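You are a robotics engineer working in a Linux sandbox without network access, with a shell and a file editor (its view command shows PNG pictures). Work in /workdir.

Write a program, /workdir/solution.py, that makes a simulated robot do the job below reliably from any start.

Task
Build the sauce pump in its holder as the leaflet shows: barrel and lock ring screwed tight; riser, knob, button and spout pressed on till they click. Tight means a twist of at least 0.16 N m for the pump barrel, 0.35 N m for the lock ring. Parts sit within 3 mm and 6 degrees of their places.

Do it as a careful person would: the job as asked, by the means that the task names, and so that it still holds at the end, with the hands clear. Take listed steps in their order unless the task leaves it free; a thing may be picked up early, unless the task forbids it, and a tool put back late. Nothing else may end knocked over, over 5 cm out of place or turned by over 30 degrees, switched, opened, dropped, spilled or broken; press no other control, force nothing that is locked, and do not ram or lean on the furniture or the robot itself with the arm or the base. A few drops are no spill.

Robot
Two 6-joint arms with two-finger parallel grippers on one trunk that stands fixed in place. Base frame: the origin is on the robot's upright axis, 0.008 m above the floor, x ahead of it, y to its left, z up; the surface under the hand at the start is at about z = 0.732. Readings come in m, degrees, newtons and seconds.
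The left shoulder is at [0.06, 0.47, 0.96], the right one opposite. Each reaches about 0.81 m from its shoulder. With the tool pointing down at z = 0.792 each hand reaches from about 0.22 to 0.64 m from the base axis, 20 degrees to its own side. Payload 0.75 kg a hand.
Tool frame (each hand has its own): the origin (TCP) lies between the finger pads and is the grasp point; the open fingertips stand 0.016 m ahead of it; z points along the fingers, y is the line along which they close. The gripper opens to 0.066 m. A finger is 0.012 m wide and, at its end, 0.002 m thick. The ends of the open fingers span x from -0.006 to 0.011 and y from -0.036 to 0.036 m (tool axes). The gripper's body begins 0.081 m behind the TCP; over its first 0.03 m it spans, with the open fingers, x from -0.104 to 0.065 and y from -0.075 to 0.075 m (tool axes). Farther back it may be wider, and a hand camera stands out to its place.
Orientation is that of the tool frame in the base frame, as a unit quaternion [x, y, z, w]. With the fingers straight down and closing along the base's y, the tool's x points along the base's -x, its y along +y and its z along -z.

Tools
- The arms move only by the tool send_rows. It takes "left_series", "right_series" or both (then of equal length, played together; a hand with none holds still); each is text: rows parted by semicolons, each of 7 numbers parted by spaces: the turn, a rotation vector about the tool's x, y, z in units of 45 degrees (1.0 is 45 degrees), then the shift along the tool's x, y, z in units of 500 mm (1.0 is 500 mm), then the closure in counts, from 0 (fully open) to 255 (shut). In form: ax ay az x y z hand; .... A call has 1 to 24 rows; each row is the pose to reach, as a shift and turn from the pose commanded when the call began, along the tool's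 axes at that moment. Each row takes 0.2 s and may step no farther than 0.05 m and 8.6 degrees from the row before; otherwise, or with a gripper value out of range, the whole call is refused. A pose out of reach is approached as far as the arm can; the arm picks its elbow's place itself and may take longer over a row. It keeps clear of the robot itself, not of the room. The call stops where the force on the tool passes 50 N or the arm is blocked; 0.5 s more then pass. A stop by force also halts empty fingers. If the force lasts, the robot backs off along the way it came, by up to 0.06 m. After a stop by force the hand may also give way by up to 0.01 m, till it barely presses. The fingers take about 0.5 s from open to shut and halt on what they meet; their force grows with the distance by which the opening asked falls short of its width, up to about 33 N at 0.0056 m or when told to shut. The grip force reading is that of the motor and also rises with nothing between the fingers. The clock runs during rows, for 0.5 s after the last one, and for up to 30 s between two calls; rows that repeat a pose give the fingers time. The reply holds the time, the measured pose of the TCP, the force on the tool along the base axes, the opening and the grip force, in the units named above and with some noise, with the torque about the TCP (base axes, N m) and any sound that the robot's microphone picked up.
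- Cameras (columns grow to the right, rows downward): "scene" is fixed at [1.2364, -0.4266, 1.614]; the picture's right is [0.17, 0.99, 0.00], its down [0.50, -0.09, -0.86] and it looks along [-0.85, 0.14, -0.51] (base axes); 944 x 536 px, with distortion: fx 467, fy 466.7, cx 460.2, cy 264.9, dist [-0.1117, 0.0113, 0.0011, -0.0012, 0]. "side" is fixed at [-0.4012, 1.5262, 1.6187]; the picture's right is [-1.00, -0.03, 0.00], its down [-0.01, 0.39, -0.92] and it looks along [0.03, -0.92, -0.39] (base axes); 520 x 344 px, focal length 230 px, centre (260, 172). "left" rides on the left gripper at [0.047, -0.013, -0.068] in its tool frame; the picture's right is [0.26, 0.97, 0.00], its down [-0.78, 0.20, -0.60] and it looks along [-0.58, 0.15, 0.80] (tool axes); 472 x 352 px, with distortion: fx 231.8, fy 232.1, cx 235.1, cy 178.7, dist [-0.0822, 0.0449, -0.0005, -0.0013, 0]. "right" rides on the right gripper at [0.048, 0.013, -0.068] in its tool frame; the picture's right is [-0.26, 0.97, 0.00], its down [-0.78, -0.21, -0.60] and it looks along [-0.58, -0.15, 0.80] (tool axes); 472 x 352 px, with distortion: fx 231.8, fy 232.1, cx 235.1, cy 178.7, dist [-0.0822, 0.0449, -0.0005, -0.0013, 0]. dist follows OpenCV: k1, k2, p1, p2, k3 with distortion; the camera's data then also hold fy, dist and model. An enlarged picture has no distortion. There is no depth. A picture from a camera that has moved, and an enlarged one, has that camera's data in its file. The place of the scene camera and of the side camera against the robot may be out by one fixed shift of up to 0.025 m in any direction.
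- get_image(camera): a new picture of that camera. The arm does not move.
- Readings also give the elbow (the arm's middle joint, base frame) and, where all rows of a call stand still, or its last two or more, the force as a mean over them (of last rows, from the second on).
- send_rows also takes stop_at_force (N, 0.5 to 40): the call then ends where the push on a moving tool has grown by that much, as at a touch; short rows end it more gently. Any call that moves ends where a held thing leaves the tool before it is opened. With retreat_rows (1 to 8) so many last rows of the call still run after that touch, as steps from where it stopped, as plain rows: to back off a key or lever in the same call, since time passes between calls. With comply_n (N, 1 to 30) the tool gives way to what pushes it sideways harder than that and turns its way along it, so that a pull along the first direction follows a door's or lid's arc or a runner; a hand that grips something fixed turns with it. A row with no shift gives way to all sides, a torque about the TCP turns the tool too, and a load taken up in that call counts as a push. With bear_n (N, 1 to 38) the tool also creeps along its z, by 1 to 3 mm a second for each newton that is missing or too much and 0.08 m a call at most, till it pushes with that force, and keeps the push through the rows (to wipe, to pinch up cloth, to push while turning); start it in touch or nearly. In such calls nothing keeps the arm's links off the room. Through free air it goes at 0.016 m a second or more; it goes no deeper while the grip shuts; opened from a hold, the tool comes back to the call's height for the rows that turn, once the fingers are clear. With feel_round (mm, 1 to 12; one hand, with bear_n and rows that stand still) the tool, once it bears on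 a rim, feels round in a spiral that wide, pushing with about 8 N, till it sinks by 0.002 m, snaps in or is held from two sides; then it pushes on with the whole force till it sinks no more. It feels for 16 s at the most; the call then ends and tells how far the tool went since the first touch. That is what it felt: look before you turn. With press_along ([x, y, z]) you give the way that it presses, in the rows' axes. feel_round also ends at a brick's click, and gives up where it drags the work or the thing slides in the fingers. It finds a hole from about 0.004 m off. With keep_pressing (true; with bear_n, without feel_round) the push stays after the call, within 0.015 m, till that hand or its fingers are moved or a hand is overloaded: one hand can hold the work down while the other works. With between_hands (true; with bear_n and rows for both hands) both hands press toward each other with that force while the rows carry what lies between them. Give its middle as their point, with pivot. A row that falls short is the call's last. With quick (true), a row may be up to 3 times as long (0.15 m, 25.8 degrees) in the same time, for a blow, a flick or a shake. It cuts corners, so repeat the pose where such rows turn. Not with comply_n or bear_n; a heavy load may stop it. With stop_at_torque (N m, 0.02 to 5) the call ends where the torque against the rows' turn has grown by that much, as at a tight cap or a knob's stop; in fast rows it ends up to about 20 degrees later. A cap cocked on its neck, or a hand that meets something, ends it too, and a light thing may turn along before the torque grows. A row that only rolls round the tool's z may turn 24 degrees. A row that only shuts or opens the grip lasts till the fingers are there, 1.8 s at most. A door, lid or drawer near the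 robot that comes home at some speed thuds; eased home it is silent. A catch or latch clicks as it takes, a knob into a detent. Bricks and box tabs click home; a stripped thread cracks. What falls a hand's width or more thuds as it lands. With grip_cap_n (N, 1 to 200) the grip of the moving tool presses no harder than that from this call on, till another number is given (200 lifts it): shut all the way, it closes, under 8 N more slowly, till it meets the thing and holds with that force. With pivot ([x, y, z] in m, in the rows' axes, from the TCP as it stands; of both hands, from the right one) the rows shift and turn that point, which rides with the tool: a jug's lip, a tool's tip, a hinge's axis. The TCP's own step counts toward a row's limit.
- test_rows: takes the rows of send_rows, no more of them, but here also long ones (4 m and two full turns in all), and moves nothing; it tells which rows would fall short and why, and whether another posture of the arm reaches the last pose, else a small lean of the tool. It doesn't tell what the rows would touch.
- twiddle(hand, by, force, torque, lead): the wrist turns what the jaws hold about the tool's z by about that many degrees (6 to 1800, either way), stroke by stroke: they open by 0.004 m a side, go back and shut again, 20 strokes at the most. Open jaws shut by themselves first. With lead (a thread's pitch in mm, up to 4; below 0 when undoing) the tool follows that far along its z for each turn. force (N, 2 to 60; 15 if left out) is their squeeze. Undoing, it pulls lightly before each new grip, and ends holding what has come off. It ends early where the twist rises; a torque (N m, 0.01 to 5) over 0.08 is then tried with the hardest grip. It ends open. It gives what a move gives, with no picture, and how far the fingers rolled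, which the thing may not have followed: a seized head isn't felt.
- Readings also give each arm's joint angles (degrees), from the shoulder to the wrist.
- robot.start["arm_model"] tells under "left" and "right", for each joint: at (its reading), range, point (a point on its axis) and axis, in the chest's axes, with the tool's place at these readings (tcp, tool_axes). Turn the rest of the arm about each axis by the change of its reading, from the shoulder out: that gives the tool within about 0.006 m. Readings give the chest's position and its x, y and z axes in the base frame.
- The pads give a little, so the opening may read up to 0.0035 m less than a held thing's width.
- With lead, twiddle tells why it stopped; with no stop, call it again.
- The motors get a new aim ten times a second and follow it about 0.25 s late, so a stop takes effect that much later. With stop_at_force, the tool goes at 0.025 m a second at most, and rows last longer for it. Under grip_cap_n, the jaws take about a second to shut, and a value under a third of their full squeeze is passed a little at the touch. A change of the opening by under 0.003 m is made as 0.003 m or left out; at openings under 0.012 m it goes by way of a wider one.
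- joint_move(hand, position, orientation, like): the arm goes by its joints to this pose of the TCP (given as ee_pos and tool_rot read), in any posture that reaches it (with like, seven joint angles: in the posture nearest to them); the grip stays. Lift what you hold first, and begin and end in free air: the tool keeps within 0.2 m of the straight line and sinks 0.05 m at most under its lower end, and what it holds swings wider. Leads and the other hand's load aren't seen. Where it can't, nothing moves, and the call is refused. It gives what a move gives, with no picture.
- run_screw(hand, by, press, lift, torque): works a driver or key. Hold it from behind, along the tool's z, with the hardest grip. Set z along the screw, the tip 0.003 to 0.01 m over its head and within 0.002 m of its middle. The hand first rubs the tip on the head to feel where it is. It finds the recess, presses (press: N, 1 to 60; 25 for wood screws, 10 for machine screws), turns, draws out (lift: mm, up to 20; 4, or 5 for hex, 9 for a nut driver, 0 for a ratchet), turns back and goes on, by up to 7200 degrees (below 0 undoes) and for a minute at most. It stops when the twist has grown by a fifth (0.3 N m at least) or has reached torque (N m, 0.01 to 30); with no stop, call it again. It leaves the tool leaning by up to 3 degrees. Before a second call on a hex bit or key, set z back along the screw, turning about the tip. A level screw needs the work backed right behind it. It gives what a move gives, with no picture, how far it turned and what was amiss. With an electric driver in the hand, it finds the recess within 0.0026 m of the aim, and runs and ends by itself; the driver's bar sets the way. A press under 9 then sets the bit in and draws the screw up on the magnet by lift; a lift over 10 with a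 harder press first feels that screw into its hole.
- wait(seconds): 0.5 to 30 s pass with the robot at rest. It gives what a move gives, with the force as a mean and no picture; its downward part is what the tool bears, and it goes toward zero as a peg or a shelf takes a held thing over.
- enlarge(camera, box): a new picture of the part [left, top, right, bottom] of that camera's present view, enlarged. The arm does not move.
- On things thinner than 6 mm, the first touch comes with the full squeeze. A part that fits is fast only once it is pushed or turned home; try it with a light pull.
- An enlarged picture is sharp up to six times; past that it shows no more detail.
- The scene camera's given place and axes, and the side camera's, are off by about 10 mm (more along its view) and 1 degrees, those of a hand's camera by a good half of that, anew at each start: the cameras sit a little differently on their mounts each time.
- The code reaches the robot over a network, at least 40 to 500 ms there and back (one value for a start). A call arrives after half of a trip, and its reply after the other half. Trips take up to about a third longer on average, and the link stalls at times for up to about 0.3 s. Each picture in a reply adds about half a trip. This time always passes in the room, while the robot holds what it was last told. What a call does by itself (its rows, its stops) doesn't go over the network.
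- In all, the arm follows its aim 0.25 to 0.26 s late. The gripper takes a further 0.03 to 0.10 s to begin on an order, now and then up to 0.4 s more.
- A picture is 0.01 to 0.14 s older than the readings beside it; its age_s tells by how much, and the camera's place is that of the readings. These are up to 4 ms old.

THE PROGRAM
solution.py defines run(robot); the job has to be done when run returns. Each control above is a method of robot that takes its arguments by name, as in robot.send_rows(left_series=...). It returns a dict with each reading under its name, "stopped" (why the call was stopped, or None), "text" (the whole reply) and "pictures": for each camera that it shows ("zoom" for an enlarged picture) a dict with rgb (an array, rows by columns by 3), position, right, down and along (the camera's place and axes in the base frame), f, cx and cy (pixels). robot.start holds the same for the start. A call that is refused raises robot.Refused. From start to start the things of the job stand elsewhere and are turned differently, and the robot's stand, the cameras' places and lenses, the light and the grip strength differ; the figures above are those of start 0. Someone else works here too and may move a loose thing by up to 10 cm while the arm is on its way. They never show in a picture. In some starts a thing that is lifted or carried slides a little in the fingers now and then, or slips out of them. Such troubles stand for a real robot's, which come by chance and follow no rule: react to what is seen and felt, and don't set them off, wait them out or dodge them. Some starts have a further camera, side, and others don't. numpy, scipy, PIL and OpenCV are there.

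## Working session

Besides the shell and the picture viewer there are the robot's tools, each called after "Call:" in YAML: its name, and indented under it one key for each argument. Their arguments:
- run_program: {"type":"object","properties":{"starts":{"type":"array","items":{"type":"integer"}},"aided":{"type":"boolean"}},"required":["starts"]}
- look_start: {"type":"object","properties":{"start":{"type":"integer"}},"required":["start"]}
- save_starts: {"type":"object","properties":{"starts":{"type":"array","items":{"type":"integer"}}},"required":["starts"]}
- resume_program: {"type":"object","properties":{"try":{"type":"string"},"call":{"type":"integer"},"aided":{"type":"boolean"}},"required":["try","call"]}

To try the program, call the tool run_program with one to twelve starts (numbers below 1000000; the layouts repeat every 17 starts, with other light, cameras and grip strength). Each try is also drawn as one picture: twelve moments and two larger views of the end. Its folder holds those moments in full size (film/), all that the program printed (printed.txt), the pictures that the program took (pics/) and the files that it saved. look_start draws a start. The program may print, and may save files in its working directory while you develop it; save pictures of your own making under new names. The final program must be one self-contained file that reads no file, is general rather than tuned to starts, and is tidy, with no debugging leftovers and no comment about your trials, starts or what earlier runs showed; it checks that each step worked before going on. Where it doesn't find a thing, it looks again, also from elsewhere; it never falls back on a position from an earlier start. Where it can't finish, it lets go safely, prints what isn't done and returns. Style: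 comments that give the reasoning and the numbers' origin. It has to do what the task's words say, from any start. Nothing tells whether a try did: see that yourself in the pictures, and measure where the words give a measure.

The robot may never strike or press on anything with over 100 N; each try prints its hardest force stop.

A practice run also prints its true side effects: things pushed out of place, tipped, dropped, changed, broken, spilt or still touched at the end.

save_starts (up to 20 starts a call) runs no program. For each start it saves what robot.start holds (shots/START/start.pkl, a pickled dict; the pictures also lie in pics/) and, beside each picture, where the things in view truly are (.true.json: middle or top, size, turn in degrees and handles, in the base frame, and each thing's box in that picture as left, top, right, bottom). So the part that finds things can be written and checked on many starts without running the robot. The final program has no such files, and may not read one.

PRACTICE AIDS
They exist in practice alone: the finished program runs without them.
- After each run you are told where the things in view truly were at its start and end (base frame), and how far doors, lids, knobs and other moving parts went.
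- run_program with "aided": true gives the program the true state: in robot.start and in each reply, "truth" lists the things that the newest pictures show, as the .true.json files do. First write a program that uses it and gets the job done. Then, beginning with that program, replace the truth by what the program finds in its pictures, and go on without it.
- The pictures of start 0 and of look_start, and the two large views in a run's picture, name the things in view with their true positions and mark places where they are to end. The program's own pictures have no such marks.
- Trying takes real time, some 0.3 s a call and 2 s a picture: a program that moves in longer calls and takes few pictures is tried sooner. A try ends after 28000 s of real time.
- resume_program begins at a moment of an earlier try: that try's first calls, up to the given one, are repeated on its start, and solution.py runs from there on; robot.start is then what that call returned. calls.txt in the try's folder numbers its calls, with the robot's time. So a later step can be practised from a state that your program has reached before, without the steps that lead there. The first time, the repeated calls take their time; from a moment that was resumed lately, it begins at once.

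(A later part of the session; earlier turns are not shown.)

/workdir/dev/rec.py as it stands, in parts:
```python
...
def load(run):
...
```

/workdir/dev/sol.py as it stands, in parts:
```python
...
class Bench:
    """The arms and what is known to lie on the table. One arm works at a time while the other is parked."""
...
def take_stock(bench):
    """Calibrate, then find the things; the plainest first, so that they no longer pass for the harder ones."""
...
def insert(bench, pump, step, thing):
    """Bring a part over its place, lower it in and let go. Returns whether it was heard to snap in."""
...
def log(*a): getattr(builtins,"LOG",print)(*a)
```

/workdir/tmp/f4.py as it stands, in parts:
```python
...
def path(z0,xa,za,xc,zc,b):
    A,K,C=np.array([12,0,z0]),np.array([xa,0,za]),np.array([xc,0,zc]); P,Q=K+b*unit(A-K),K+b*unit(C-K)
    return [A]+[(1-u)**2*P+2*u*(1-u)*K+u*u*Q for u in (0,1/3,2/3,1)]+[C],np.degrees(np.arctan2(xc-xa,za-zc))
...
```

Call:
run_program:
  starts: [39,40,41,42,43,44,45,46,47,48,53,55]
  aided: true

```text
start 39: the program did not end by itself; ended at 169 s after 73 calls; force stops 0; side effects: none; picture: runs/044_start39/film.png
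truly, at the start (base frame, m): valve block middle [0.586, 0.272, 0.759], turned -100.0 degrees; valve ball middle [0.524, 0.05, 0.755], turned 45.0 degrees; valve ball middle [0.558, -0.12, 0.758], turned 167.0 degrees; return spring middle [0.347, 0.145, 0.764], turned 123.0 degrees; piston middle [0.623, 0.168, 0.795], turned 170.0 degrees; rod guide middle [0.3, 0.222, 0.754], turned -91.0 degrees; pump lid middle [0.371, -0.107, 0.749], turned -71.0 degrees; portion ring middle [0.38, -0.285, 0.746], turned 13.0 degrees; portion ring middle [0.479, -0.255, 0.746], turned -152.0 degrees; pump barrel middle [0.307, 0.324, 0.767], turned 146.0 degrees; riser pipe middle [0.601, -0.047, 0.762], turned 35.0 degrees; lock ring middle [0.453, 0.463, 0.753], turned 114.0 degrees; pump knob middle [0.473, -0.408, 0.753], turned -5.0 degrees; colour button middle [0.599, -0.317, 0.749], turned -90.0 degrees; spout middle [0.56, 0.139, 0.757], turned 94.0 degrees; drying board middle [0.591, -0.162, 0.753], turned -94.0 degrees
truly, at the end (base frame, m): valve block middle [0.586, 0.272, 0.759], turned -100.0 degrees; valve ball middle [0.524, 0.05, 0.755], turned 45.0 degrees; valve ball middle [0.558, -0.12, 0.758], turned 167.0 degrees; return spring middle [0.347, 0.145, 0.764], turned 123.0 degrees; piston middle [0.623, 0.168, 0.795], turned 170.0 degrees; rod guide middle [0.3, 0.222, 0.754], turned -91.0 degrees; pump lid middle [0.371, -0.107, 0.749], turned -71.0 degrees; portion ring middle [0.38, -0.285, 0.746], turned 13.0 degrees; portion ring middle [0.479, -0.255, 0.746], turned -152.0 degrees; pump barrel middle [0.307, 0.324, 0.767], turned 146.0 degrees; riser pipe middle [0.601, -0.047, 0.762], turned 35.0 degrees; lock ring middle [0.453, 0.463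, 0.753], turned 114.0 degrees; pump knob middle [0.473, -0.408, 0.753], turned -5.0 degrees; colour button middle [0.599, -0.317, 0.749], turned -90.0 degrees; spout middle [0.56, 0.139, 0.757], turned 94.0 degrees; drying board middle [0.591, -0.162, 0.753], turned -94.0 degrees

start 40: the program ran to its end; ended at 1396 s after 603 calls; force stops 1, the hardest at 74 N; side effects: none; picture: runs/044_start40/film.png
truly, at the start (base frame, m): valve block middle [0.326, 0.12, 0.756], turned 147.0 degrees; valve ball middle [0.689, -0.179, 0.747], turned -163.0 degrees; return spring middle [0.52, 0.294, 0.762], turned 164.0 degrees; piston middle [0.385, 0.232, 0.792], turned 126.0 degrees; rod guide middle [0.651, 0.087, 0.751], turned 29.0 degrees; pump lid middle [0.443, -0.222, 0.746], turned 96.0 degrees; portion ring middle [0.385, -0.397, 0.744], turned -5.0 degrees; portion ring middle [0.334, -0.266, 0.744], turned -50.0 degrees; pump barrel middle [0.295, 0.344, 0.764], turned 70.0 degrees; riser pipe middle [0.349, -0.079, 0.754], turned -60.0 degrees; lock ring middle [0.46, 0.149, 0.75], turned -100.0 degrees; pump knob middle [0.771, -0.411, 0.751], turned 149.0 degrees; colour button middle [0.32, -0.319, 0.747], turned 124.0 degrees; spout middle [0.605, -0.118, 0.749], turned 121.0 degrees; drying board middle [0.589, -0.3, 0.75], turned -84.0 degrees
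truly, at the end (base frame, m): valve block middle [0.515, -0.216, 0.767], turned -178.0 degrees; valve ball middle [0.476, -0.218, 0.764], turned -65.0 degrees; return spring middle [0.52, 0.294, 0.762], turned 164.0 degrees; piston middle [0.385, 0.232, 0.792], turned 126.0 degrees; rod guide middle [0.651, 0.087, 0.751], turned 29.0 degrees; pump lid middle [0.483, -0.248, 0.746], turned 99.0 degrees; portion ring middle [0.44, -0.354, 0.744], turned -162.0 degrees; portion ring middle [0.334, -0.266, 0.744], turned -50.0 degrees; pump barrel middle [0.295, 0.344, 0.764], turned 70.0 degrees; riser pipe middle [0.349, -0.079, 0.754], turned -60.0 degrees; lock ring middle [0.46, 0.149, 0.75], turned -100.0 degrees; colour button middle [0.32, -0.319, 0.747], turned 124.0 degrees; spout middle [0.605, -0.118, 0.749], turned 121.0 degrees; ham rose middle [0.464, -0.694, 0.751], turned -101.0 degrees
valve ball: it does not show at its place
valve ball: it is no longer there
valve ball: the arm met something
valve ball: the fingers missed it
valve ball: the hands find no way to bring the valve ball there
valve ball: it is no longer there
valve ball: the fingers missed it
STOP 2 Lost('the fingers missed it')

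start 41: the program ran to its end; ended at 1163 s after 620 calls; force stops 0; side effects: none; picture: runs/044_start41/film.png
truly, at the start (base frame, m): valve block middle [0.348, 0.148, 0.751], turned -64.0 degrees; valve ball middle [0.369, -0.04, 0.742], turned -123.0 degrees; valve ball middle [0.442, -0.272, 0.742], turned -52.0 degrees; return spring middle [0.412, 0.45, 0.756], turned 103.0 degrees; piston middle [0.58, 0.239, 0.787], turned -44.0 degrees; rod guide middle [0.333, 0.335, 0.746], turned 128.0 degrees; pump lid middle [0.383, -0.145, 0.741], turned -95.0 degrees; portion ring middle [0.37, -0.255, 0.738], turned -135.0 degrees; portion ring middle [0.391, 0.017, 0.738], turned 172.0 degrees; pump barrel middle [0.447, 0.343, 0.759], turned 76.0 degrees; riser pipe middle [0.335, -0.397, 0.749], turned 0.0 degrees; lock ring middle [0.628, -0.022, 0.745], turned 142.0 degrees; pump knob middle [0.548, -0.386, 0.745], turned -97.0 degrees; colour button middle [0.678, -0.162, 0.742], turned 121.0 degrees; spout middle [0.285, -0.294, 0.744], turned -15.0 degrees; drying board middle [0.54, -0.23, 0.745], turned -95.0 degrees
truly, at the end (base frame, m): valve block middle [0.56, 0.069, 0.755], turned -97.0 degrees; valve ball middle [0.564, 0.097, 0.758], turned 27.0 degrees; piston middle [0.58, 0.239, 0.787], turned -44.0 degrees; pump lid middle [0.383, -0.145, 0.741], turned -95.0 degrees; portion ring middle [0.371, -0.256, 0.738], turned -135.0 degrees; portion ring middle [0.391, 0.017, 0.738], turned 172.0 degrees; pump barrel middle [0.557, 0.41, 0.759], turned -157.0 degrees; riser pipe middle [0.335, -0.397, 0.749], turned 0.0 degrees; lock ring middle [0.628, -0.022, 0.745], turned 142.0 degrees; pump knob middle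 [0.548, -0.386, 0.745], turned -97.0 degrees; colour button middle [0.678, -0.162, 0.742], turned 121.0 degrees; spout middle [0.285, -0.294, 0.744], turned -15.0 degrees; ham rose middle [0.34, -0.592, 0.746], turned -113.0 degrees; pump leaflet middle [0.837, 0.068, 0.867], turned -95.0 degrees; ham rose middle [0.405, -0.596, 0.746], turned 102.0 degrees; ham dish middle [0.405, -0.599, 0.741], turned -95.0 degrees
valve block: it does not show at its place
valve ball: the fingers missed it
valve ball: the hands find no way to bring the valve ball there
valve ball: it is no longer there
valve ball: the fingers missed it
pump barrel: it does not go in
pump barrel: the valve block does not show where it should
pump barrel: the arm met something
pump barrel: the valve block does not show where it should
pump barrel: the arm met something
pump barrel: the valve block does not show where it should
pump barrel: the valve block does not show where it should
STOP 3 Trouble('the valve block does not show where it should')

start 42: the program ran to its end; ended at 387 s after 192 calls; force stops 0; side effects: none; picture: runs/044_start42/film.png
truly, at the start (base frame, m): valve block middle [0.308, 0.053, 0.75], turned 79.0 degrees; valve ball middle [0.373, -0.372, 0.747], turned -38.0 degrees; valve ball middle [0.519, -0.123, 0.746], turned -116.0 degrees; return spring middle [0.547, 0.17, 0.755], turned -98.0 degrees; piston middle [0.507, 0.092, 0.786], turned 20.0 degrees; rod guide middle [0.409, 0.174, 0.745], turned -103.0 degrees; pump lid middle [0.368, -0.253, 0.74], turned 88.0 degrees; portion ring middle [0.373, -0.372, 0.737], turned -77.0 degrees; pump barrel middle [0.414, 0.092, 0.758], turned -168.0 degrees; riser pipe middle [0.712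, -0.286, 0.748], turned -154.0 degrees; lock ring middle [0.627, 0.016, 0.744], turned 146.0 degrees; pump knob middle [0.647, -0.101, 0.744], turned 60.0 degrees; colour button middle [0.478, -0.472, 0.74], turned -101.0 degrees; spout middle [0.517, -0.327, 0.743], turned -60.0 degrees; drying board middle [0.594, -0.309, 0.744], turned -88.0 degrees
truly, at the end (base frame, m): valve block middle [0.308, 0.053, 0.75], turned 79.0 degrees; valve ball middle [0.373, -0.372, 0.747], turned -38.0 degrees; valve ball middle [0.519, -0.123, 0.746], turned -116.0 degrees; return spring middle [0.547, 0.17, 0.755], turned -98.0 degrees; piston middle [0.507, 0.092, 0.786], turned 20.0 degrees; rod guide middle [0.409, 0.174, 0.745], turned -103.0 degrees; pump lid middle [0.368, -0.253, 0.74], turned 88.0 degrees; portion ring middle [0.373, -0.372, 0.737], turned -77.0 degrees; pump barrel middle [0.414, 0.092, 0.758], turned -168.0 degrees; riser pipe middle [0.712, -0.286, 0.748], turned -154.0 degrees; lock ring middle [0.627, 0.016, 0.744], turned 146.0 degrees; pump knob middle [0.647, -0.101, 0.744], turned 60.0 degrees; colour button middle [0.478, -0.472, 0.74], turned -101.0 degrees; spout middle [0.517, -0.327, 0.743], turned -60.0 degrees; ham rose middle [0.44, -0.692, 0.745], turned -105.0 degrees; ham rose middle [0.505, -0.688, 0.745], turned 110.0 degrees
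valve block: the hands find no way to bring the valve block there
valve block: the hands find no way to bring the valve block there
valve block: the hands find no way to bring the valve block there
valve block: the hands find no way to bring the valve block there
valve block: the hands find no way to bring the valve block there
valve block: the hands find no way to bring the valve block there
valve block: the hands find no way to bring the valve block there
STOP 0 Trouble('the hands find no way to bring the valve block there')

start 43: the program ran to its end; ended at 1493 s after 502 calls; force stops 1, the hardest at 53 N; side effects: none; picture: runs/044_start43/film.png
truly, at the start (base frame, m): valve block middle [0.328, -0.08, 0.748], turned -172.0 degrees; valve ball middle [0.577, -0.362, 0.747], turned 154.0 degrees; valve ball middle [0.574, -0.154, 0.739], turned 12.0 degrees; return spring middle [0.357, 0.1, 0.754], turned -36.0 degrees; piston middle [0.288, 0.053, 0.784], turned -24.0 degrees; rod guide middle [0.297, 0.182, 0.743], turned 175.0 degrees; pump lid middle [0.353, -0.29, 0.738], turned -145.0 degrees; portion ring middle [0.533, -0.207, 0.736], turned -99.0 degrees; portion ring middle [0.3, -0.473, 0.736], turned -168.0 degrees; pump barrel middle [0.475, 0.287, 0.756], turned -96.0 degrees; riser pipe middle [0.463, -0.079, 0.754], turned 168.0 degrees; lock ring middle [0.555, 0.155, 0.742], turned 112.0 degrees; pump knob middle [0.634, -0.393, 0.743], turned -158.0 degrees; colour button middle [0.669, -0.296, 0.739], turned 88.0 degrees; spout middle [0.422, -0.482, 0.741], turned -139.0 degrees; drying board middle [0.543, -0.388, 0.742], turned -87.0 degrees
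truly, at the end (base frame, m): valve block middle [0.46, -0.079, 0.753], turned -91.0 degrees; return spring middle [0.357, 0.1, 0.754], turned -36.0 degrees; piston middle [0.288, 0.053, 0.784], turned -24.0 degrees; rod guide middle [0.297, 0.182, 0.743], turned 175.0 degrees; pump lid middle [0.353, -0.29, 0.738], turned -145.0 degrees; portion ring middle [0.533, -0.207, 0.736], turned -99.0 degrees; portion ring middle [0.3, -0.473, 0.736], turned -168.0 degrees; pump barrel middle [0.413, 0.206, 0.782], turned 64.0 degrees; riser pipe middle [0.318, -0.166, 0.786], turned 88.0 degrees; lock ring middle [0.555, 0.155, 0.742], turned 112.0 degrees; pump knob middle [0.634, -0.393, 0.743], turned -158.0 degrees; colour button middle [0.669, -0.296, 0.739], turned 88.0 degrees; spout middle [0.422, -0.482, 0.741], turned -139.0 degrees; ham rose middle [0.375, -0.723, 0.743], turned -107.0 degrees; ham rose middle [0.44, -0.721, 0.743], turned 108.0 degrees; ham dish middle [0.44, -0.724, 0.738], turned -90.0 degrees
valve block: the arm met something
pump barrel: it does not go in
pump barrel: it does not go in
pump barrel: it does not go in
pump barrel: it does not go in
pump barrel: it does not go in
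pump barrel: it does not go in
pump barrel: it does not go in
STOP 3 Trouble('it does not go in')

start 44: the program ran to its end; ended at 2065 s after 944 calls; force stops 0; side effects: none; picture: runs/044_start44/film.png
truly, at the start (base frame, m): valve block middle [0.307, -0.087, 0.752], turned 78.0 degrees; valve ball middle [0.362, -0.47, 0.743], turned -161.0 degrees; valve ball middle [0.585, -0.463, 0.751], turned 149.0 degrees; return spring middle [0.379, 0.044, 0.757], turned -23.0 degrees; piston middle [0.451, 0.066, 0.788], turned -131.0 degrees; rod guide middle [0.263, 0.087, 0.747], turned -172.0 degrees; pump lid middle [0.381, -0.355, 0.742], turned 79.0 degrees; portion ring middle [0.329, -0.59, 0.739], turned -146.0 degrees; portion ring middle [0.559, -0.637, 0.739], turned -152.0 degrees; pump barrel middle [0.374, 0.227, 0.76], turned -160.0 degrees; riser pipe middle [0.429, -0.078, 0.752], turned 52.0 degrees; lock ring middle [0.579, -0.022, 0.746], turned -62.0 degrees; pump knob middle [0.77, -0.475, 0.746], turned 119.0 degrees; colour button middle [0.359, -0.517, 0.742], turned 115.0 degrees; spout middle [0.569, -0.18, 0.745], turned 119.0 degrees; drying board middle [0.553, -0.472, 0.746], turned -91.0 degrees
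truly, at the end (base frame, m): valve block middle [0.46, -0.176, 0.757], turned -90.0 degrees; pump lid middle [0.461, -0.169, 0.854], turned -90.0 degrees; pump barrel middle [0.46, -0.148, 0.812], turned -44.0 degrees; riser pipe middle [0.46, -0.214, 0.816], turned -4.0 degrees; lock ring middle [0.46, -0.148, 0.861], turned -104.0 degrees; pump knob middle [0.46, -0.148, 0.913], turned -153.0 degrees; colour button middle [0.46, -0.148, 0.927], turned -161.0 degrees; spout middle [0.46, -0.235, 0.871], turned -90.0 degrees; drying board middle [0.552, -0.472, 0.746], turned -91.0 degrees
riser pipe: it does not go in
rod guide: it is no longer there
spout: it is no longer there

start 45: the program ran to its end; ended at 1829 s after 858 calls; force stops 0; side effects: none; picture: runs/044_start45/film.png
truly, at the start (base frame, m): valve block middle [0.352, -0.082, 0.749], turned -169.0 degrees; valve ball middle [0.331, -0.46, 0.74], turned 150.0 degrees; return spring middle [0.491, 0.13, 0.755], turned 71.0 degrees; piston middle [0.587, 0.004, 0.785], turned -140.0 degrees; rod guide middle [0.411, 0.163, 0.744], turned 19.0 degrees; pump lid middle [0.394, -0.317, 0.739], turned -139.0 degrees; portion ring middle [0.44, -0.607, 0.737], turned 170.0 degrees; pump barrel middle [0.451, -0.001, 0.758], turned 92.0 degrees; riser pipe middle [0.351, -0.543, 0.747], turned -6.0 degrees; lock ring middle [0.519, 0.239, 0.743], turned 43.0 degrees; pump knob middle [0.639, -0.153, 0.744], turned 115.0 degrees; colour button middle [0.518, -0.489, 0.74], turned 161.0 degrees; spout middle [0.517, -0.685, 0.742], turned -175.0 degrees; drying board middle [0.601, -0.437, 0.743], turned -87.0 degrees
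truly, at the end (base frame, m): valve block middle [0.512, -0.176, 0.754], turned -89.0 degrees; return spring middle [0.512, -0.148, 0.782], turned -152.0 degrees; piston middle [0.513, -0.148, 0.857], turned -166.0 degrees; rod guide middle [0.512, -0.148, 0.863], turned -94.0 degrees; pump lid middle [0.513, -0.17, 0.852], turned -90.0 degrees; portion ring middle [0.512, -0.147, 0.888], turned 90.0 degrees; pump barrel middle [0.512, -0.148, 0.81], turned -77.0 degrees; riser pipe middle [0.513, -0.214, 0.814], turned -73.0 degrees; lock ring middle [0.512, -0.148, 0.859], turned 97.0 degrees; pump knob middle [0.513, -0.148, 0.911], turned 37.0 degrees; spout middle [0.515, -0.235, 0.868], turned -86.0 degrees
pump knob: it is no longer there

start 46: the program ran to its end; ended at 3110 s after 1403 calls; force stops 0; side effects: none; picture: runs/044_start46/film.png
truly, at the start (base frame, m): valve block middle [0.353, 0.161, 0.758], turned 91.0 degrees; valve ball middle [0.326, -0.406, 0.749], turned 46.0 degrees; valve ball middle [0.716, -0.363, 0.749], turned -154.0 degrees; return spring middle [0.726, 0.283, 0.763], turned 34.0 degrees; piston middle [0.498, 0.206, 0.794], turned -104.0 degrees; rod guide middle [0.62, 0.101, 0.753], turned -77.0 degrees; pump lid middle [0.404, -0.206, 0.748], turned -93.0 degrees; portion ring middle [0.267, -0.233, 0.745], turned -4.0 degrees; portion ring middle [0.449, -0.461, 0.745], turned -132.0 degrees; pump barrel middle [0.455, 0.103, 0.766], turned -162.0 degrees; riser pipe middle [0.645, -0.065, 0.755], turned -53.0 degrees; lock ring middle [0.344, -0.069, 0.752], turned -98.0 degrees; pump knob middle [0.349, -0.35, 0.752], turned -29.0 degrees; colour button middle [0.544, -0.143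, 0.748], turned 54.0 degrees; spout middle [0.265, -0.489, 0.75], turned -152.0 degrees; drying board middle [0.549, -0.291, 0.752], turned -95.0 degrees
truly, at the end (base frame, m): valve block middle [0.498, -0.021, 0.763], turned -97.0 degrees; return spring middle [0.502, 0.007, 0.79], turned 20.0 degrees; rod guide middle [0.502, 0.007, 0.871], turned -71.0 degrees; pump lid middle [0.499, -0.015, 0.86], turned -97.0 degrees; portion ring middle [0.502, 0.007, 0.896], turned 138.0 degrees; portion ring middle [0.502, 0.008, 0.887], turned -26.0 degrees; pump barrel middle [0.501, 0.007, 0.818], turned 174.0 degrees; riser pipe middle [0.494, -0.059, 0.822], turned -143.0 degrees; lock ring middle [0.501, 0.007, 0.867], turned -142.0 degrees; pump knob middle [0.502, 0.008, 0.919], turned 49.0 degrees; colour button middle [0.502, 0.008, 0.933], turned 31.0 degrees; spout middle [0.491, -0.08, 0.877], turned -96.0 degrees; ham rose middle [0.35, -0.653, 0.753], turned -112.0 degrees; ham rose middle [0.415, -0.657, 0.753], turned 103.0 degrees; ham dish middle [0.415, -0.66, 0.748], turned -95.0 degrees; ham rose middle [0.48, -0.663, 0.753], turned -86.0 degrees
valve ball: the fingers missed it
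valve ball: the fingers missed it
valve ball: it is no longer there
riser pipe: the hands find no way to bring the riser pipe there
riser pipe: the hands find no way to bring the riser pipe there
portion ring: it is no longer there
spout: it is no longer there

start 47: the program ran to its end; ended at 4739 s after 2512 calls; force stops 0; side effects: none; picture: runs/044_start47/film.png
truly, at the start (base frame, m): valve block middle [0.452, 0.2, 0.751], turned -169.0 degrees; valve ball middle [0.425, -0.382, 0.742], turned 129.0 degrees; valve ball middle [0.578, -0.154, 0.742], turned -141.0 degrees; return spring middle [0.594, 0.105, 0.757], turned 54.0 degrees; piston middle [0.411, 0.401, 0.787], turned -79.0 degrees; rod guide middle [0.4, 0.307, 0.746], turned 29.0 degrees; pump lid middle [0.398, -0.226, 0.741], turned -102.0 degrees; portion ring middle [0.311, -0.104, 0.739], turned -99.0 degrees; portion ring middle [0.366, -0.429, 0.739], turned -78.0 degrees; pump barrel middle [0.651, 0.274, 0.759], turned 9.0 degrees; riser pipe middle [0.425, -0.05, 0.752], turned -179.0 degrees; lock ring middle [0.628, -0.047, 0.745], turned 125.0 degrees; pump knob middle [0.274, -0.348, 0.746], turned 116.0 degrees; colour button middle [0.372, -0.506, 0.742], turned 109.0 degrees; spout middle [0.58, -0.263, 0.752], turned -76.0 degrees
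truly, at the end (base frame, m): valve block middle [0.494, -0.022, 0.756], turned -96.0 degrees; valve ball middle [0.49, -0.06, 0.759], turned -123.0 degrees; return spring middle [0.497, 0.006, 0.784], turned 8.0 degrees; piston middle [0.497, 0.006, 0.859], turned 9.0 degrees; rod guide middle [0.497, 0.006, 0.864], turned -67.0 degrees; pump lid middle [0.494, -0.015, 0.853], turned -95.0 degrees; portion ring middle [0.497, 0.007, 0.881], turned -176.0 degrees; pump barrel middle [0.497, 0.006, 0.812], turned 99.0 degrees; riser pipe middle [0.49, -0.06, 0.816], turned -103.0 degrees; lock ring middle [0.497, 0.006, 0.86], turned -105.0 degrees; pump knob middle [0.497, 0.006, 0.913], turned -99.0 degrees; spout middle [0.488, -0.081, 0.87], turned -94.0 degrees; ham rose middle [0.353, -0.657, 0.746], turned -112.0 degrees; ham rose middle [0.418, -0.66, 0.746], turned 103.0 degrees; ham dish middle [0.417, -0.663, 0.741], turned -95.0 degrees; ham rose middle [0.482, -0.665, 0.746], turned -85.0 degrees
pump barrel: it does not get tight
riser pipe: it does not go in
spout: it is no longer there
spout: the fingers missed it

start 48: the program ran to its end; ended at 2549 s after 1069 calls; force stops 0; side effects: none; picture: runs/044_start48/film.png
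truly, at the start (base frame, m): valve block middle [0.399, 0.376, 0.759], turned -12.0 degrees; valve ball middle [0.586, -0.34, 0.75], turned -35.0 degrees; valve ball middle [0.54, -0.053, 0.758], turned 4.0 degrees; return spring middle [0.547, 0.256, 0.764], turned 8.0 degrees; piston middle [0.446, 0.253, 0.795], turned -152.0 degrees; rod guide middle [0.608, 0.144, 0.754], turned 41.0 degrees; pump lid middle [0.384, -0.12, 0.749], turned 103.0 degrees; portion ring middle [0.357, -0.342, 0.746], turned -86.0 degrees; portion ring middle [0.398, -0.252, 0.746], turned -156.0 degrees; pump barrel middle [0.349, 0.125, 0.767], turned 12.0 degrees; riser pipe middle [0.596, -0.056, 0.762], turned -119.0 degrees; lock ring middle [0.425, 0.482, 0.753], turned 146.0 degrees; pump knob middle [0.324, -0.29, 0.753], turned -83.0 degrees; colour button middle [0.414, -0.299, 0.75], turned -72.0 degrees; spout middle [0.452, 0.042, 0.762], turned 14.0 degrees; drying board middle [0.566, -0.152, 0.753], turned -91.0 degrees
truly, at the end (base frame, m): valve block middle [0.481, 0.106, 0.764], turned -90.0 degrees; piston middle [0.481, 0.135, 0.867], turned 142.0 degrees; rod guide middle [0.482, 0.135, 0.872], turned 120.0 degrees; pump lid middle [0.482, 0.112, 0.861], turned -91.0 degrees; portion ring middle [0.482, 0.135, 0.898], turned -26.0 degrees; portion ring middle [0.482, 0.135, 0.889], turned -158.0 degrees; pump barrel middle [0.481, 0.134, 0.82], turned -150.0 degrees; riser pipe middle [0.481, 0.068, 0.824], turned 150.0 degrees; lock ring middle [0.481, 0.134, 0.868], turned -142.0 degrees; pump knob middle [0.481, 0.135, 0.921], turned -150.0 degrees; colour button middle [0.481, 0.135, 0.935], turned -82.0 degrees; spout middle [0.481, 0.047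, 0.878], turned -90.0 degrees; ham rose middle [0.398, -0.537, 0.754], turned -107.0 degrees; ham rose middle [0.463, -0.535, 0.754], turned 109.0 degrees; artichoke quarter middle [0.399, -0.666, 0.752], turned -98.0 degrees; ham dish middle [0.463, -0.538, 0.749], turned -89.0 degrees
valve ball: the hands find no way to bring the valve ball there

start 53: the program ran to its end; ended at 1731 s after 794 calls; force stops 0; side effects: none; picture: runs/044_start53/film.png
truly, at the start (base frame, m): valve block middle [0.342, 0.457, 0.759], turned 86.0 degrees; valve ball middle [0.342, -0.36, 0.75], turned -137.0 degrees; valve ball middle [0.553, 0.07, 0.75], turned -60.0 degrees; return spring middle [0.595, 0.205, 0.764], turned -46.0 degrees; piston middle [0.454, 0.339, 0.795], turned 13.0 degrees; rod guide middle [0.312, 0.204, 0.754], turned -73.0 degrees; pump lid middle [0.384, -0.109, 0.749], turned 178.0 degrees; portion ring middle [0.244, -0.194, 0.746], turned -87.0 degrees; portion ring middle [0.427, -0.216, 0.746], turned 175.0 degrees; pump barrel middle [0.333, 0.092, 0.767], turned 69.0 degrees; riser pipe middle [0.357, -0.293, 0.756], turned -10.0 degrees; lock ring middle [0.508, 0.261, 0.753], turned -152.0 degrees; pump knob middle [0.642, -0.217, 0.753], turned 58.0 degrees; colour button middle [0.634, -0.134, 0.749], turned -15.0 degrees; spout middle [0.507, -0.388, 0.751], turned -2.0 degrees; drying board middle [0.525, -0.159, 0.753], turned -90.0 degrees
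truly, at the end (base frame, m): valve block middle [0.453, 0.105, 0.764], turned -92.0 degrees; piston middle [0.454, 0.133, 0.867], turned -122.0 degrees; pump lid middle [0.454, 0.111, 0.861], turned -92.0 degrees; pump barrel middle [0.454, 0.133, 0.819], turned 74.0 degrees; riser pipe middle [0.451, 0.067, 0.823], turned -78.0 degrees; lock ring middle [0.454, 0.133, 0.868], turned 56.0 degrees; pump knob middle [0.454, 0.133, 0.92], turned 45.0 degrees; colour button middle [0.454, 0.133, 0.934], turned 94.0 degrees; spout middle [0.451, 0.046, 0.878], turned -91.0 degrees; ham rose middle [0.357, -0.537, 0.754], turned -108.0 degrees; ham rose middle [0.422, -0.536, 0.754], turned 107.0 degrees; ham dish middle [0.422, -0.539, 0.749], turned -90.0 degrees; artichoke quarter middle [0.356, -0.666, 0.752], turned -99.0 degrees; artichoke quarter middle [0.421, -0.668, 0.752], turned 77.0 degrees; ham rose middle [0.487, -0.536, 0.754], turned -81.0 degrees; artichoke dish middle [0.421, -0.669, 0.749], turned -90.0 degrees

start 55: the program ran to its end; ended at 1947 s after 869 calls; force stops 0; side effects: none; picture: runs/044_start55/film.png
truly, at the start (base frame, m): valve block middle [0.329, -0.041, 0.75], turned 70.0 degrees; valve ball middle [0.454, -0.425, 0.741], turned -127.0 degrees; valve ball middle [0.3, -0.283, 0.741], turned 42.0 degrees; return spring middle [0.417, 0.382, 0.755], turned 138.0 degrees; piston middle [0.451, 0.147, 0.786], turned 158.0 degrees; rod guide middle [0.322, 0.085, 0.745], turned -134.0 degrees; pump lid middle [0.418, -0.209, 0.74], turned -93.0 degrees; portion ring middle [0.296, -0.212, 0.737], turned 44.0 degrees; portion ring middle [0.502, -0.382, 0.737], turned -108.0 degrees; pump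 barrel middle [0.597, -0.077, 0.758], turned -1.0 degrees; riser pipe middle [0.45, -0.051, 0.752], turned 2.0 degrees; lock ring middle [0.316, 0.223, 0.744], turned -34.0 degrees; pump knob middle [0.323, -0.397, 0.744], turned -94.0 degrees; colour button middle [0.682, -0.289, 0.74], turned 57.0 degrees; spout middle [0.61, 0.113, 0.743], turned -69.0 degrees; drying board middle [0.575, -0.255, 0.744], turned -87.0 degrees
truly, at the end (base frame, m): valve block middle [0.485, 0.004, 0.755], turned -88.0 degrees; piston middle [0.485, 0.032, 0.858], turned 107.0 degrees; pump lid middle [0.486, 0.011, 0.852], turned -89.0 degrees; pump barrel middle [0.485, 0.032, 0.81], turned -103.0 degrees; riser pipe middle [0.487, -0.034, 0.814], turned -46.0 degrees; lock ring middle [0.485, 0.032, 0.859], turned 175.0 degrees; colour button middle [0.485, 0.032, 0.925], turned 124.0 degrees; spout middle [0.487, -0.055, 0.869], turned -89.0 degrees; ham rose middle [0.432, -0.643, 0.745], turned -104.0 degrees; ham rose middle [0.497, -0.638, 0.745], turned 111.0 degrees; ham dish middle [0.497, -0.64, 0.74], turned -87.0 degrees
spout: it is no longer there
```

```bash
cd /workdir; for r in runs/044*; do echo -n "$(basename $r) $(date -r $r/log.txt +%H:%M) "; grep END $r/log.txt || echo; done; cat runs/044_start39/log.txt | tail -5; cat runs/044_start39/printed.txt | tail; tail -3 runs/044_start39/calls.txt | cut -c1-200; ls runs/044_start39
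```

```text
044_start39 12:34 
044_start40 12:57 [603] END 2 cpu 140 sim 1395.7
044_start41 12:54 [620] END 3 cpu 134 sim 1163.5
044_start42 12:41 [192] END 0 cpu 87 sim 386.8
044_start43 13:02 [502] END 3 cpu 103 sim 1492.4
044_start44 13:23 [944] END all cpu 148 sim 2064.7
044_start45 13:14 [858] END all cpu 136 sim 1828.7
044_start46 13:33 [1403] END all cpu 241 sim 3109.8
044_start47 14:02 [2512] END all cpu 180 sim 4738.8
044_start48 13:26 [1069] END all cpu 178 sim 2548.7
044_start53 13:12 [794] END all cpu 150 sim 1730.6
044_start55 13:18 [869] END all cpu 172 sim 1947.2
[69] calibrated 0.741 7298
[73] examined pump lid [ 0.37 -0.11  0.75] 0.55 0.0 0.55
[73] stock pump lid [ 0.37 -0.11  0.75]
71 163.0 s enlarge
72 168.1 s send_rows
73 168.5 s enlarge
calls.txt
film
film.png
log.pkl
log.txt
pics
printed.txt
solution.py
```

```bash
cd /workdir && free -m; dmesg 2>/dev/null | grep -i "oom\|killed" | tail -5 | cut -c1-250; cat src/i_find.py | cut -c1-180
```

```text
               total        used        free      shared  buff/cache   available
Mem:            3984         352        2889          13         973        3631
Swap:              0           0           0


# ---------------------------------------------------------------- finding things

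def ramp(values, start, end):
    return np.clip((values - start) / (end - start), 0, 1)


def tint(colours, name, neutral):
    """How much a colour is of that name (0 to 1).

    Colours are logarithms of the ratio to the bare table's, so that grey things show the cast given as neutral.
    """
    light, cast = colours.mean(-1), colours[..., ::2] - colours[..., 1:2]
    if neutral is None:
        return np.ones_like(light)
    red, blue = np.moveaxis(cast - neutral, -1, 0)
    plain = ramp(np.hypot(red, blue) - length(neutral), 0.3, 0.1)
    grey = ramp((cast @ neutral + 0.001) / (neutral @ neutral + 0.002), 0.1, 0.6)
    return {"green": lambda: ramp(red + blue, -0.2, -0.45) * ramp(red, -0.02, -0.15),
            "yellow": lambda: ramp(cast[..., 1], 0, -0.15) * ramp(blue, -0.2, -0.35) * ramp(np.abs(red - 0.1), 0.35, 0.2),
            "red": lambda: ramp(red, 0.35, 0.55),
            "blue": lambda: ramp(blue - red, 0.2, 0.4),
            "black": lambda: ramp(light, -0.15, -0.45) * plain,
            "white": lambda: ramp(light, -0.1, 0.2) * grey * plain,
            "steel": lambda: (0.25 + 0.75 * grey) * plain}[name]()


def seen_from_above(kind, rest, ceiling):
    """What shows from above: points and directions of the level lines, points of the faces and points just beside."""
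    shape, back, chance = kind.shape, inverse(rest), np.random.default_rng(0)
    eyes = apply(back, [rot_z(way) @ rot_y(slant) @ UP for way, slant in ((0, 0), (40, 50), (130, 65), (220, 80), (310, 35))])
    # Glints on a steel tube run like its outlines as seen from the side.
    shiny = kind.colour == "steel" and abs(rest[2, 2]) < 0.5
    points, tangents = (np.vstack(column) for column in
                        zip(*[shape.lines(eye, shape.radius / 40) for eye in eyes[:5 if shiny else 1]]))
    shown = ~shape.hides(points, eyes[0])
    points, tangents = apply(rest, points[shown]), tangents[shown] @ rest[:3, :3].T
    keep = chance.permutation(np.nonzero((points[:, 2] < ceiling) & (np.abs(tangents[:, 2]) < (0.1 if shiny else 0.9)))[0])[:150]
    corners = apply(rest, shape.points)
    columns = np.repeat(chance.uniform(corners.min(0) - 14 * MM, corners.max(0) + 14 * MM, (1500, 1, 3)), 58, axis=1)
    columns[..., 2] = np.linspace(ceiling, 1 * MM, 58)
    depths = shape.depth(apply(back, columns))
    faces = columns[np.arange(len(columns)), (depths < 0).argmax(1)][depths.min(1) < 0]
    # The holder is known by its black wall, not by its plate.
    faces = faces[faces[:, 2] > 10 * MM] if shape is HOLDER.shape else faces
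    beside = columns[np.arange(len(columns)), depths.argmin(1)][np.abs(depths.min(1) - 10 * MM) < 4 * MM]
    return points[keep], np.arctan2(tangents[keep, 1], tangents[keep, 0]), faces[:48], beside[:48]


class Chart:
    """The table seen from above, merged from many views.

    Each view is laid on a stack of level planes. A thing's level edges fall together only on the plane at their own
    height, where they add up, while shadows, glints and edges at other heights blur away.
    """
    CELL, LAYER, LAYERS = 1.5 * MM, 4 * MM, 15
    CEILING = (LAYERS - 1) * LAYER

    def __init__(self, views, table, low, high):
        self.views, self.table, self.low = views, table, np.array(low)
        size = 8 * np.ceil((np.array(high) - low) / self.CELL / 8).astype(int)
        self.edges = np.zeros((self.LAYERS, *size, 2), np.float32)
        self.colours = np.zeros((self.LAYERS, *size, 3), np.float32)
        self.seen = np.zeros((self.LAYERS, *size), np.float32)
        coarse = self.low + (np.stack(np.indices(size // 8), -1) * 8 + 3.5) * self.CELL
        for view in views:
            self.add(view, coarse)
        self.edges /= self.seen[..., None] + 0.3
        self.colours /= self.seen[..., None] + 1e-6
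        self.colours = self.colours.astype(np.float16)
        self.sharp = self.edges.view(np.complex64)[..., 0]
        self.soft = np.empty_like(self.sharp)
        for layer, soft in zip(self.edges, self.soft):
            soft[:] = cv2.GaussianBlur(layer, (0, 0), 2.2).view(np.complex64)[..., 0]
            layer[:] = cv2.GaussianBlur(layer, (0, 0), 0.6)
        self.open = (self.seen[2] > 0.1).astype(np.float32)
        del self.seen

    def add(self, view, coarse):
        clear = view.clear().astype(np.float32)
        picture = np.dstack([view.rgb.astype(np.float32), clear])
        for layer in range(self.LAYERS):
            grid = np.dstack([coarse, np.full(coarse.shape[:2], self.table + layer * self.LAYER)])
            pixels, away = view.project(grid), np.linalg.norm(grid - view.eye, axis=-1)
            # Steep, near views show a thing most as it looks from above.
            weight = np.clip(((view.eye[2] - grid[..., 2]) / away - 0.6) / 0.3, 0, 1) * np.minimum(0.3 / away, 1) ** 2
            rows, columns = np.nonzero(weight * view.contains(pixels, -10))
            if not len(rows):
                continue
            part = np.s_[rows.min():rows.max() + 1, columns.min():columns.max() + 1]
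            cells = layer, *[slice(8 * span.start, 8 * span.stop) for span in part]
            pixels, weight = (cv2.resize(a[part].astype(np.float32), None, fx=8, fy=8) for a in (pixels, weight))
            flat = sample(picture, pixels)
            weight *= cv2.erode(flat[..., 3], np.ones((5, 5)), borderValue=0)
            if layer == 0:
                bare = np.median(flat[::4, ::4, :3][weight[::4, ::4] > 0], axis=0) if weight[::4, ::4].any() else None
            if bare is None:
                return
            field = edge_field(flat[..., :3])
            self.edges[cells] += field * (weight / (np.hypot(field[..., 0], field[..., 1]) + 0.35))[..., None]
            self.colours[cells] += np.log((flat[..., :3] + 8) / (bare + 8)) * weight[..., None]
            self.seen[cells] += weight

    def best_views(self, point, count=4):
        """The views that show a point nearest and steepest, the best one last."""
        showing = [view for view in self.views if view.contains(view.project(point), 15) and not any(
            shape.hides(apply(inverse(place), [point]), apply(inverse(place), view.eye)) for shape, place in view.hiders)]
        return sorted(showing, key=lambda view: (view.eye[2] - point[2]) / length(view.eye - point) ** 2)[-count:]

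    def cells(self, points):
        """Steps through the flattened stack that make up these offsets."""
        rows, columns = self.open.shape
        steps = np.round(points / [self.CELL, self.CELL, self.LAYER]).astype(int)
        return (steps[..., 2] * rows + steps[..., 0]) * columns + steps[..., 1]

    def erase(self, kind, place):
        """Take a known thing out, so that it passes for nothing else. What may lie on it still shows."""
        corners = (apply(place, kind.shape.points)[:, :2] - self.low) / self.CELL
        mask = cv2.fillConvexPoly(np.zeros(self.open.shape, np.uint8),
                                  cv2.convexHull(corners[:, ::-1].round().astype(np.int32)), 1)
        rows, columns = np.nonzero(cv2.dilate(mask, cv2.getStructuringElement(cv2.MORPH_ELLIPSE, (7, 7))))
        carries = kind in CARRIERS
        self.open[rows, columns] = np.minimum(self.open[rows, columns], 0.6 * carries)
        if carries:
            lines = apply(place, kind.shape.lines(apply(inverse(place), place[:3, 3] + UP), self.CELL)[0])
            # On a plane above or below it, an edge is smeared by about a third of the difference in height.
            tree = cKDTree((lines - np.r_[self.low, self.table]) * [1, 1, 0.15])
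            for layer in range(self.LAYERS):
                spots = np.c_[rows * self.CELL, columns * self.CELL, np.full(len(rows), 0.15 * layer * self.LAYER)]
                near = tree.query(spots, distance_upper_bound=5 * MM)[0]
                self.sharp[layer, rows, columns] *= near > 3 * MM
                self.soft[layer, rows, columns] *= near > 4.5 * MM

    def cast_of(self, kind, place):
        """The cast that a white or steel thing shows."""
        rest = shifted(place, -np.r_[place[:2, 3], self.table])
        faces = seen_from_above(kind, rest, self.CEILING)[2] + np.r_[place[:2, 3] - self.low, 0]
        colour = np.median(self.colours.reshape(-1, 3).take(self.cells(faces), axis=0, mode="clip"), axis=0)
        return (colour[::2] - colour[1]).astype(np.float32)

    def match(self, edges, tints, pattern, spots, yaw, share=1):
        """How well a pattern, turned by yaw, fits at each of these spots (offsets from the chart's corner)."""
        points, angles, faces, beside = (column[:int(share * len(column)) + 1] for column in pattern)
        lines, inner, outer = (field.take(self.cells(spots)[:, None] + self.cells(marks @ rot_z(yaw).T), mode="clip")
                               for field, marks in ((edges, points), (tints, faces), (tints, beside)))
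        lines = (lines @ np.exp(2j * (angles + np.radians(yaw))).astype(np.complex64)).real / len(angles)
        return (lines + 0.1) * (inner.mean(1) - 0.6 * outer.mean(1)).clip(0)

    def guesses(self, kind, rests, allowed, neutral, most=12):
        """The best poses for a kind, with their scores. allowed(points) tells where its middle may be."""
        tints = np.array([np.minimum(tint(layer.astype(np.float32), kind.colour, neutral), self.open)
                          for layer in self.colours], np.float32)
        grid = np.argwhere(self.open[::4, ::4]) * 4 * self.CELL
        grid = np.c_[grid, np.zeros(len(grid))]
        corner = np.r_[self.low, self.table]
        grid = grid[allowed(corner + grid)]
        near = (np.argwhere(np.ones((7, 7, 3))) - [3, 3, 0]) * [self.CELL, self.CELL, self.LAYER]
        found = []
        for rest in rests if len(grid) else ():
            pattern = seen_from_above(kind, rest, self.CEILING)
            turns = kind.symmetry == "none" or abs(rest[2, 2]) < 0.99
            step = min(12, np.degrees(9 * MM / kind.shape.radius))
            yaws = np.arange(0, 360, step) if turns else [0]
            scores = np.array([self.match(self.soft, tints, pattern, grid, yaw, 0.33) for yaw in yaws])
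            for _ in range(4 * most):
                i, j = np.unravel_index(scores.argmax(), scores.shape)
                if scores[i, j] <= 0:
                    break
                scores[np.ix_(np.abs(wrap(np.array(yaws) - yaws[i])) < 2.5 * step,
                              np.abs(grid - grid[j]).max(1) < 0.4 * kind.shape.radius + 4 * MM)] = 0
                fine = yaws[i] + step * np.array([-0.5, -0.25, 0, 0.25, 0.5] if turns else [0])
                close = np.array([self.match(self.sharp, tints, pattern, grid[j] + near, yaw) for yaw in fine])
                # Most things lie on the table itself rather than on the board or on the holder's plate.
                close *= 1 - 15 * near[:, 2]
                a, b = np.unravel_index(close.argmax(), close.shape)
                found.append((close[a, b], pose(rot_z(fine[a]), corner + grid[j] + near[b]) @ rest))
        best = []
        for score, place in sorted(found, key=lambda entry: -entry[0]):
            if all(kind.apart(place, other) > 0.3 * kind.shape.radius + 4 * MM for _, other in best):
                best.append((score, place))
        return best[:most]

    def sparkles(self, neutral, allowed, most=8):
        """Guesses for a ball on the open table. Its outline hardly shows, but it is a small spot of high contrast."""
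        colours = self.colours[2].astype(np.float32)
        contrast = np.linalg.norm(colours - cv2.GaussianBlur(colours, (0, 0), 2.5), axis=-1)
        radii = np.hypot(*np.mgrid[-12:13, -12:13]) * self.CELL
        disc, around = (mask / mask.sum() for mask in (radii <= 8 * MM, np.abs(radii - 15 * MM) <= 3 * MM))
        scores = (cv2.filter2D(contrast, -1, disc - 2 * around) * (self.open == 1)
                  * cv2.filter2D(tint(colours, "steel", neutral), -1, disc))
        cells = np.argwhere((scores == cv2.dilate(scores, np.ones((11, 11)))) & (scores > 0))
        spots = np.c_[self.low + cells * self.CELL, np.full(len(cells), self.table)]
        found = [(2 * scores[tuple(cell)], pose(position=spot)) for cell, spot in zip(cells, spots) if allowed(spot[None])]
        return sorted(found, key=lambda entry: -entry[0])[:most]
```

```bash
cd /workdir && cat > dev/replay.py <<'EOF'
"""replays a logged run's replies through take_stock (offline)"""
import sys,time,resource,builtins; sys.path.insert(0,'/workdir/dev')
from sol import *
import sol, rec
class Fake:
    class Refused(Exception): pass
    def __init__(s,L): s.L=[x for x in L if x[0]!='note']; s.start=L[0][2]; s.n=0
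    def __getattr__(s,name):
        def f(**kw):
            s.n+=1; n,k,r=s.L[s.n]; assert n==name,(s.n,n,name); return r
        return f
if __name__=='__main__':
    R=Fake(rec.load('runs/'+sys.argv[1]))
    builtins.LOG=lambda *a:print(f'[{R.n}] {time.process_time():.0f}s {resource.getrusage(0).ru_maxrss//1024}MB',*a,flush=True)
    log('loaded'); take_stock(Bench(R))
EOF
export OMP_NUM_THREADS=1; timeout 300 python3 dev/replay.py 044_start39 2>&1 | tail -12 | cut -c1-200
```

```text
    arm.follow(rest if gap is not None else up + rest)
    ~~~~~~~~~~^^^^^^^^^^^^^^^^^^^^^^^^^^^^^^^^^^^^^^^^
  File "/workdir/dev/sol.py", line 298, in follow
    self.send(aims[:-1] + [aims[-1] - share * step for share in tail])
    ~~~~~~~~~^^^^^^^^^^^^^^^^^^^^^^^^^^^^^^^^^^^^^^^^^^^^^^^^^^^^^^^^^
  File "/workdir/dev/sol.py", line 266, in send
    self.read(self.robot.send_rows(**{self.name + "_series": ";".join(text)}))
              ~~~~~~~~~~~~~~~~~~~~^^^^^^^^^^^^^^^^^^^^^^^^^^^^^^^^^^^^^^^^^^^
  File "/workdir/dev/replay.py", line 10, in f
    s.n+=1; n,k,r=s.L[s.n]; assert n==name,(s.n,n,name); return r
                  ~~~^^^^^
IndexError: list index out of range
```

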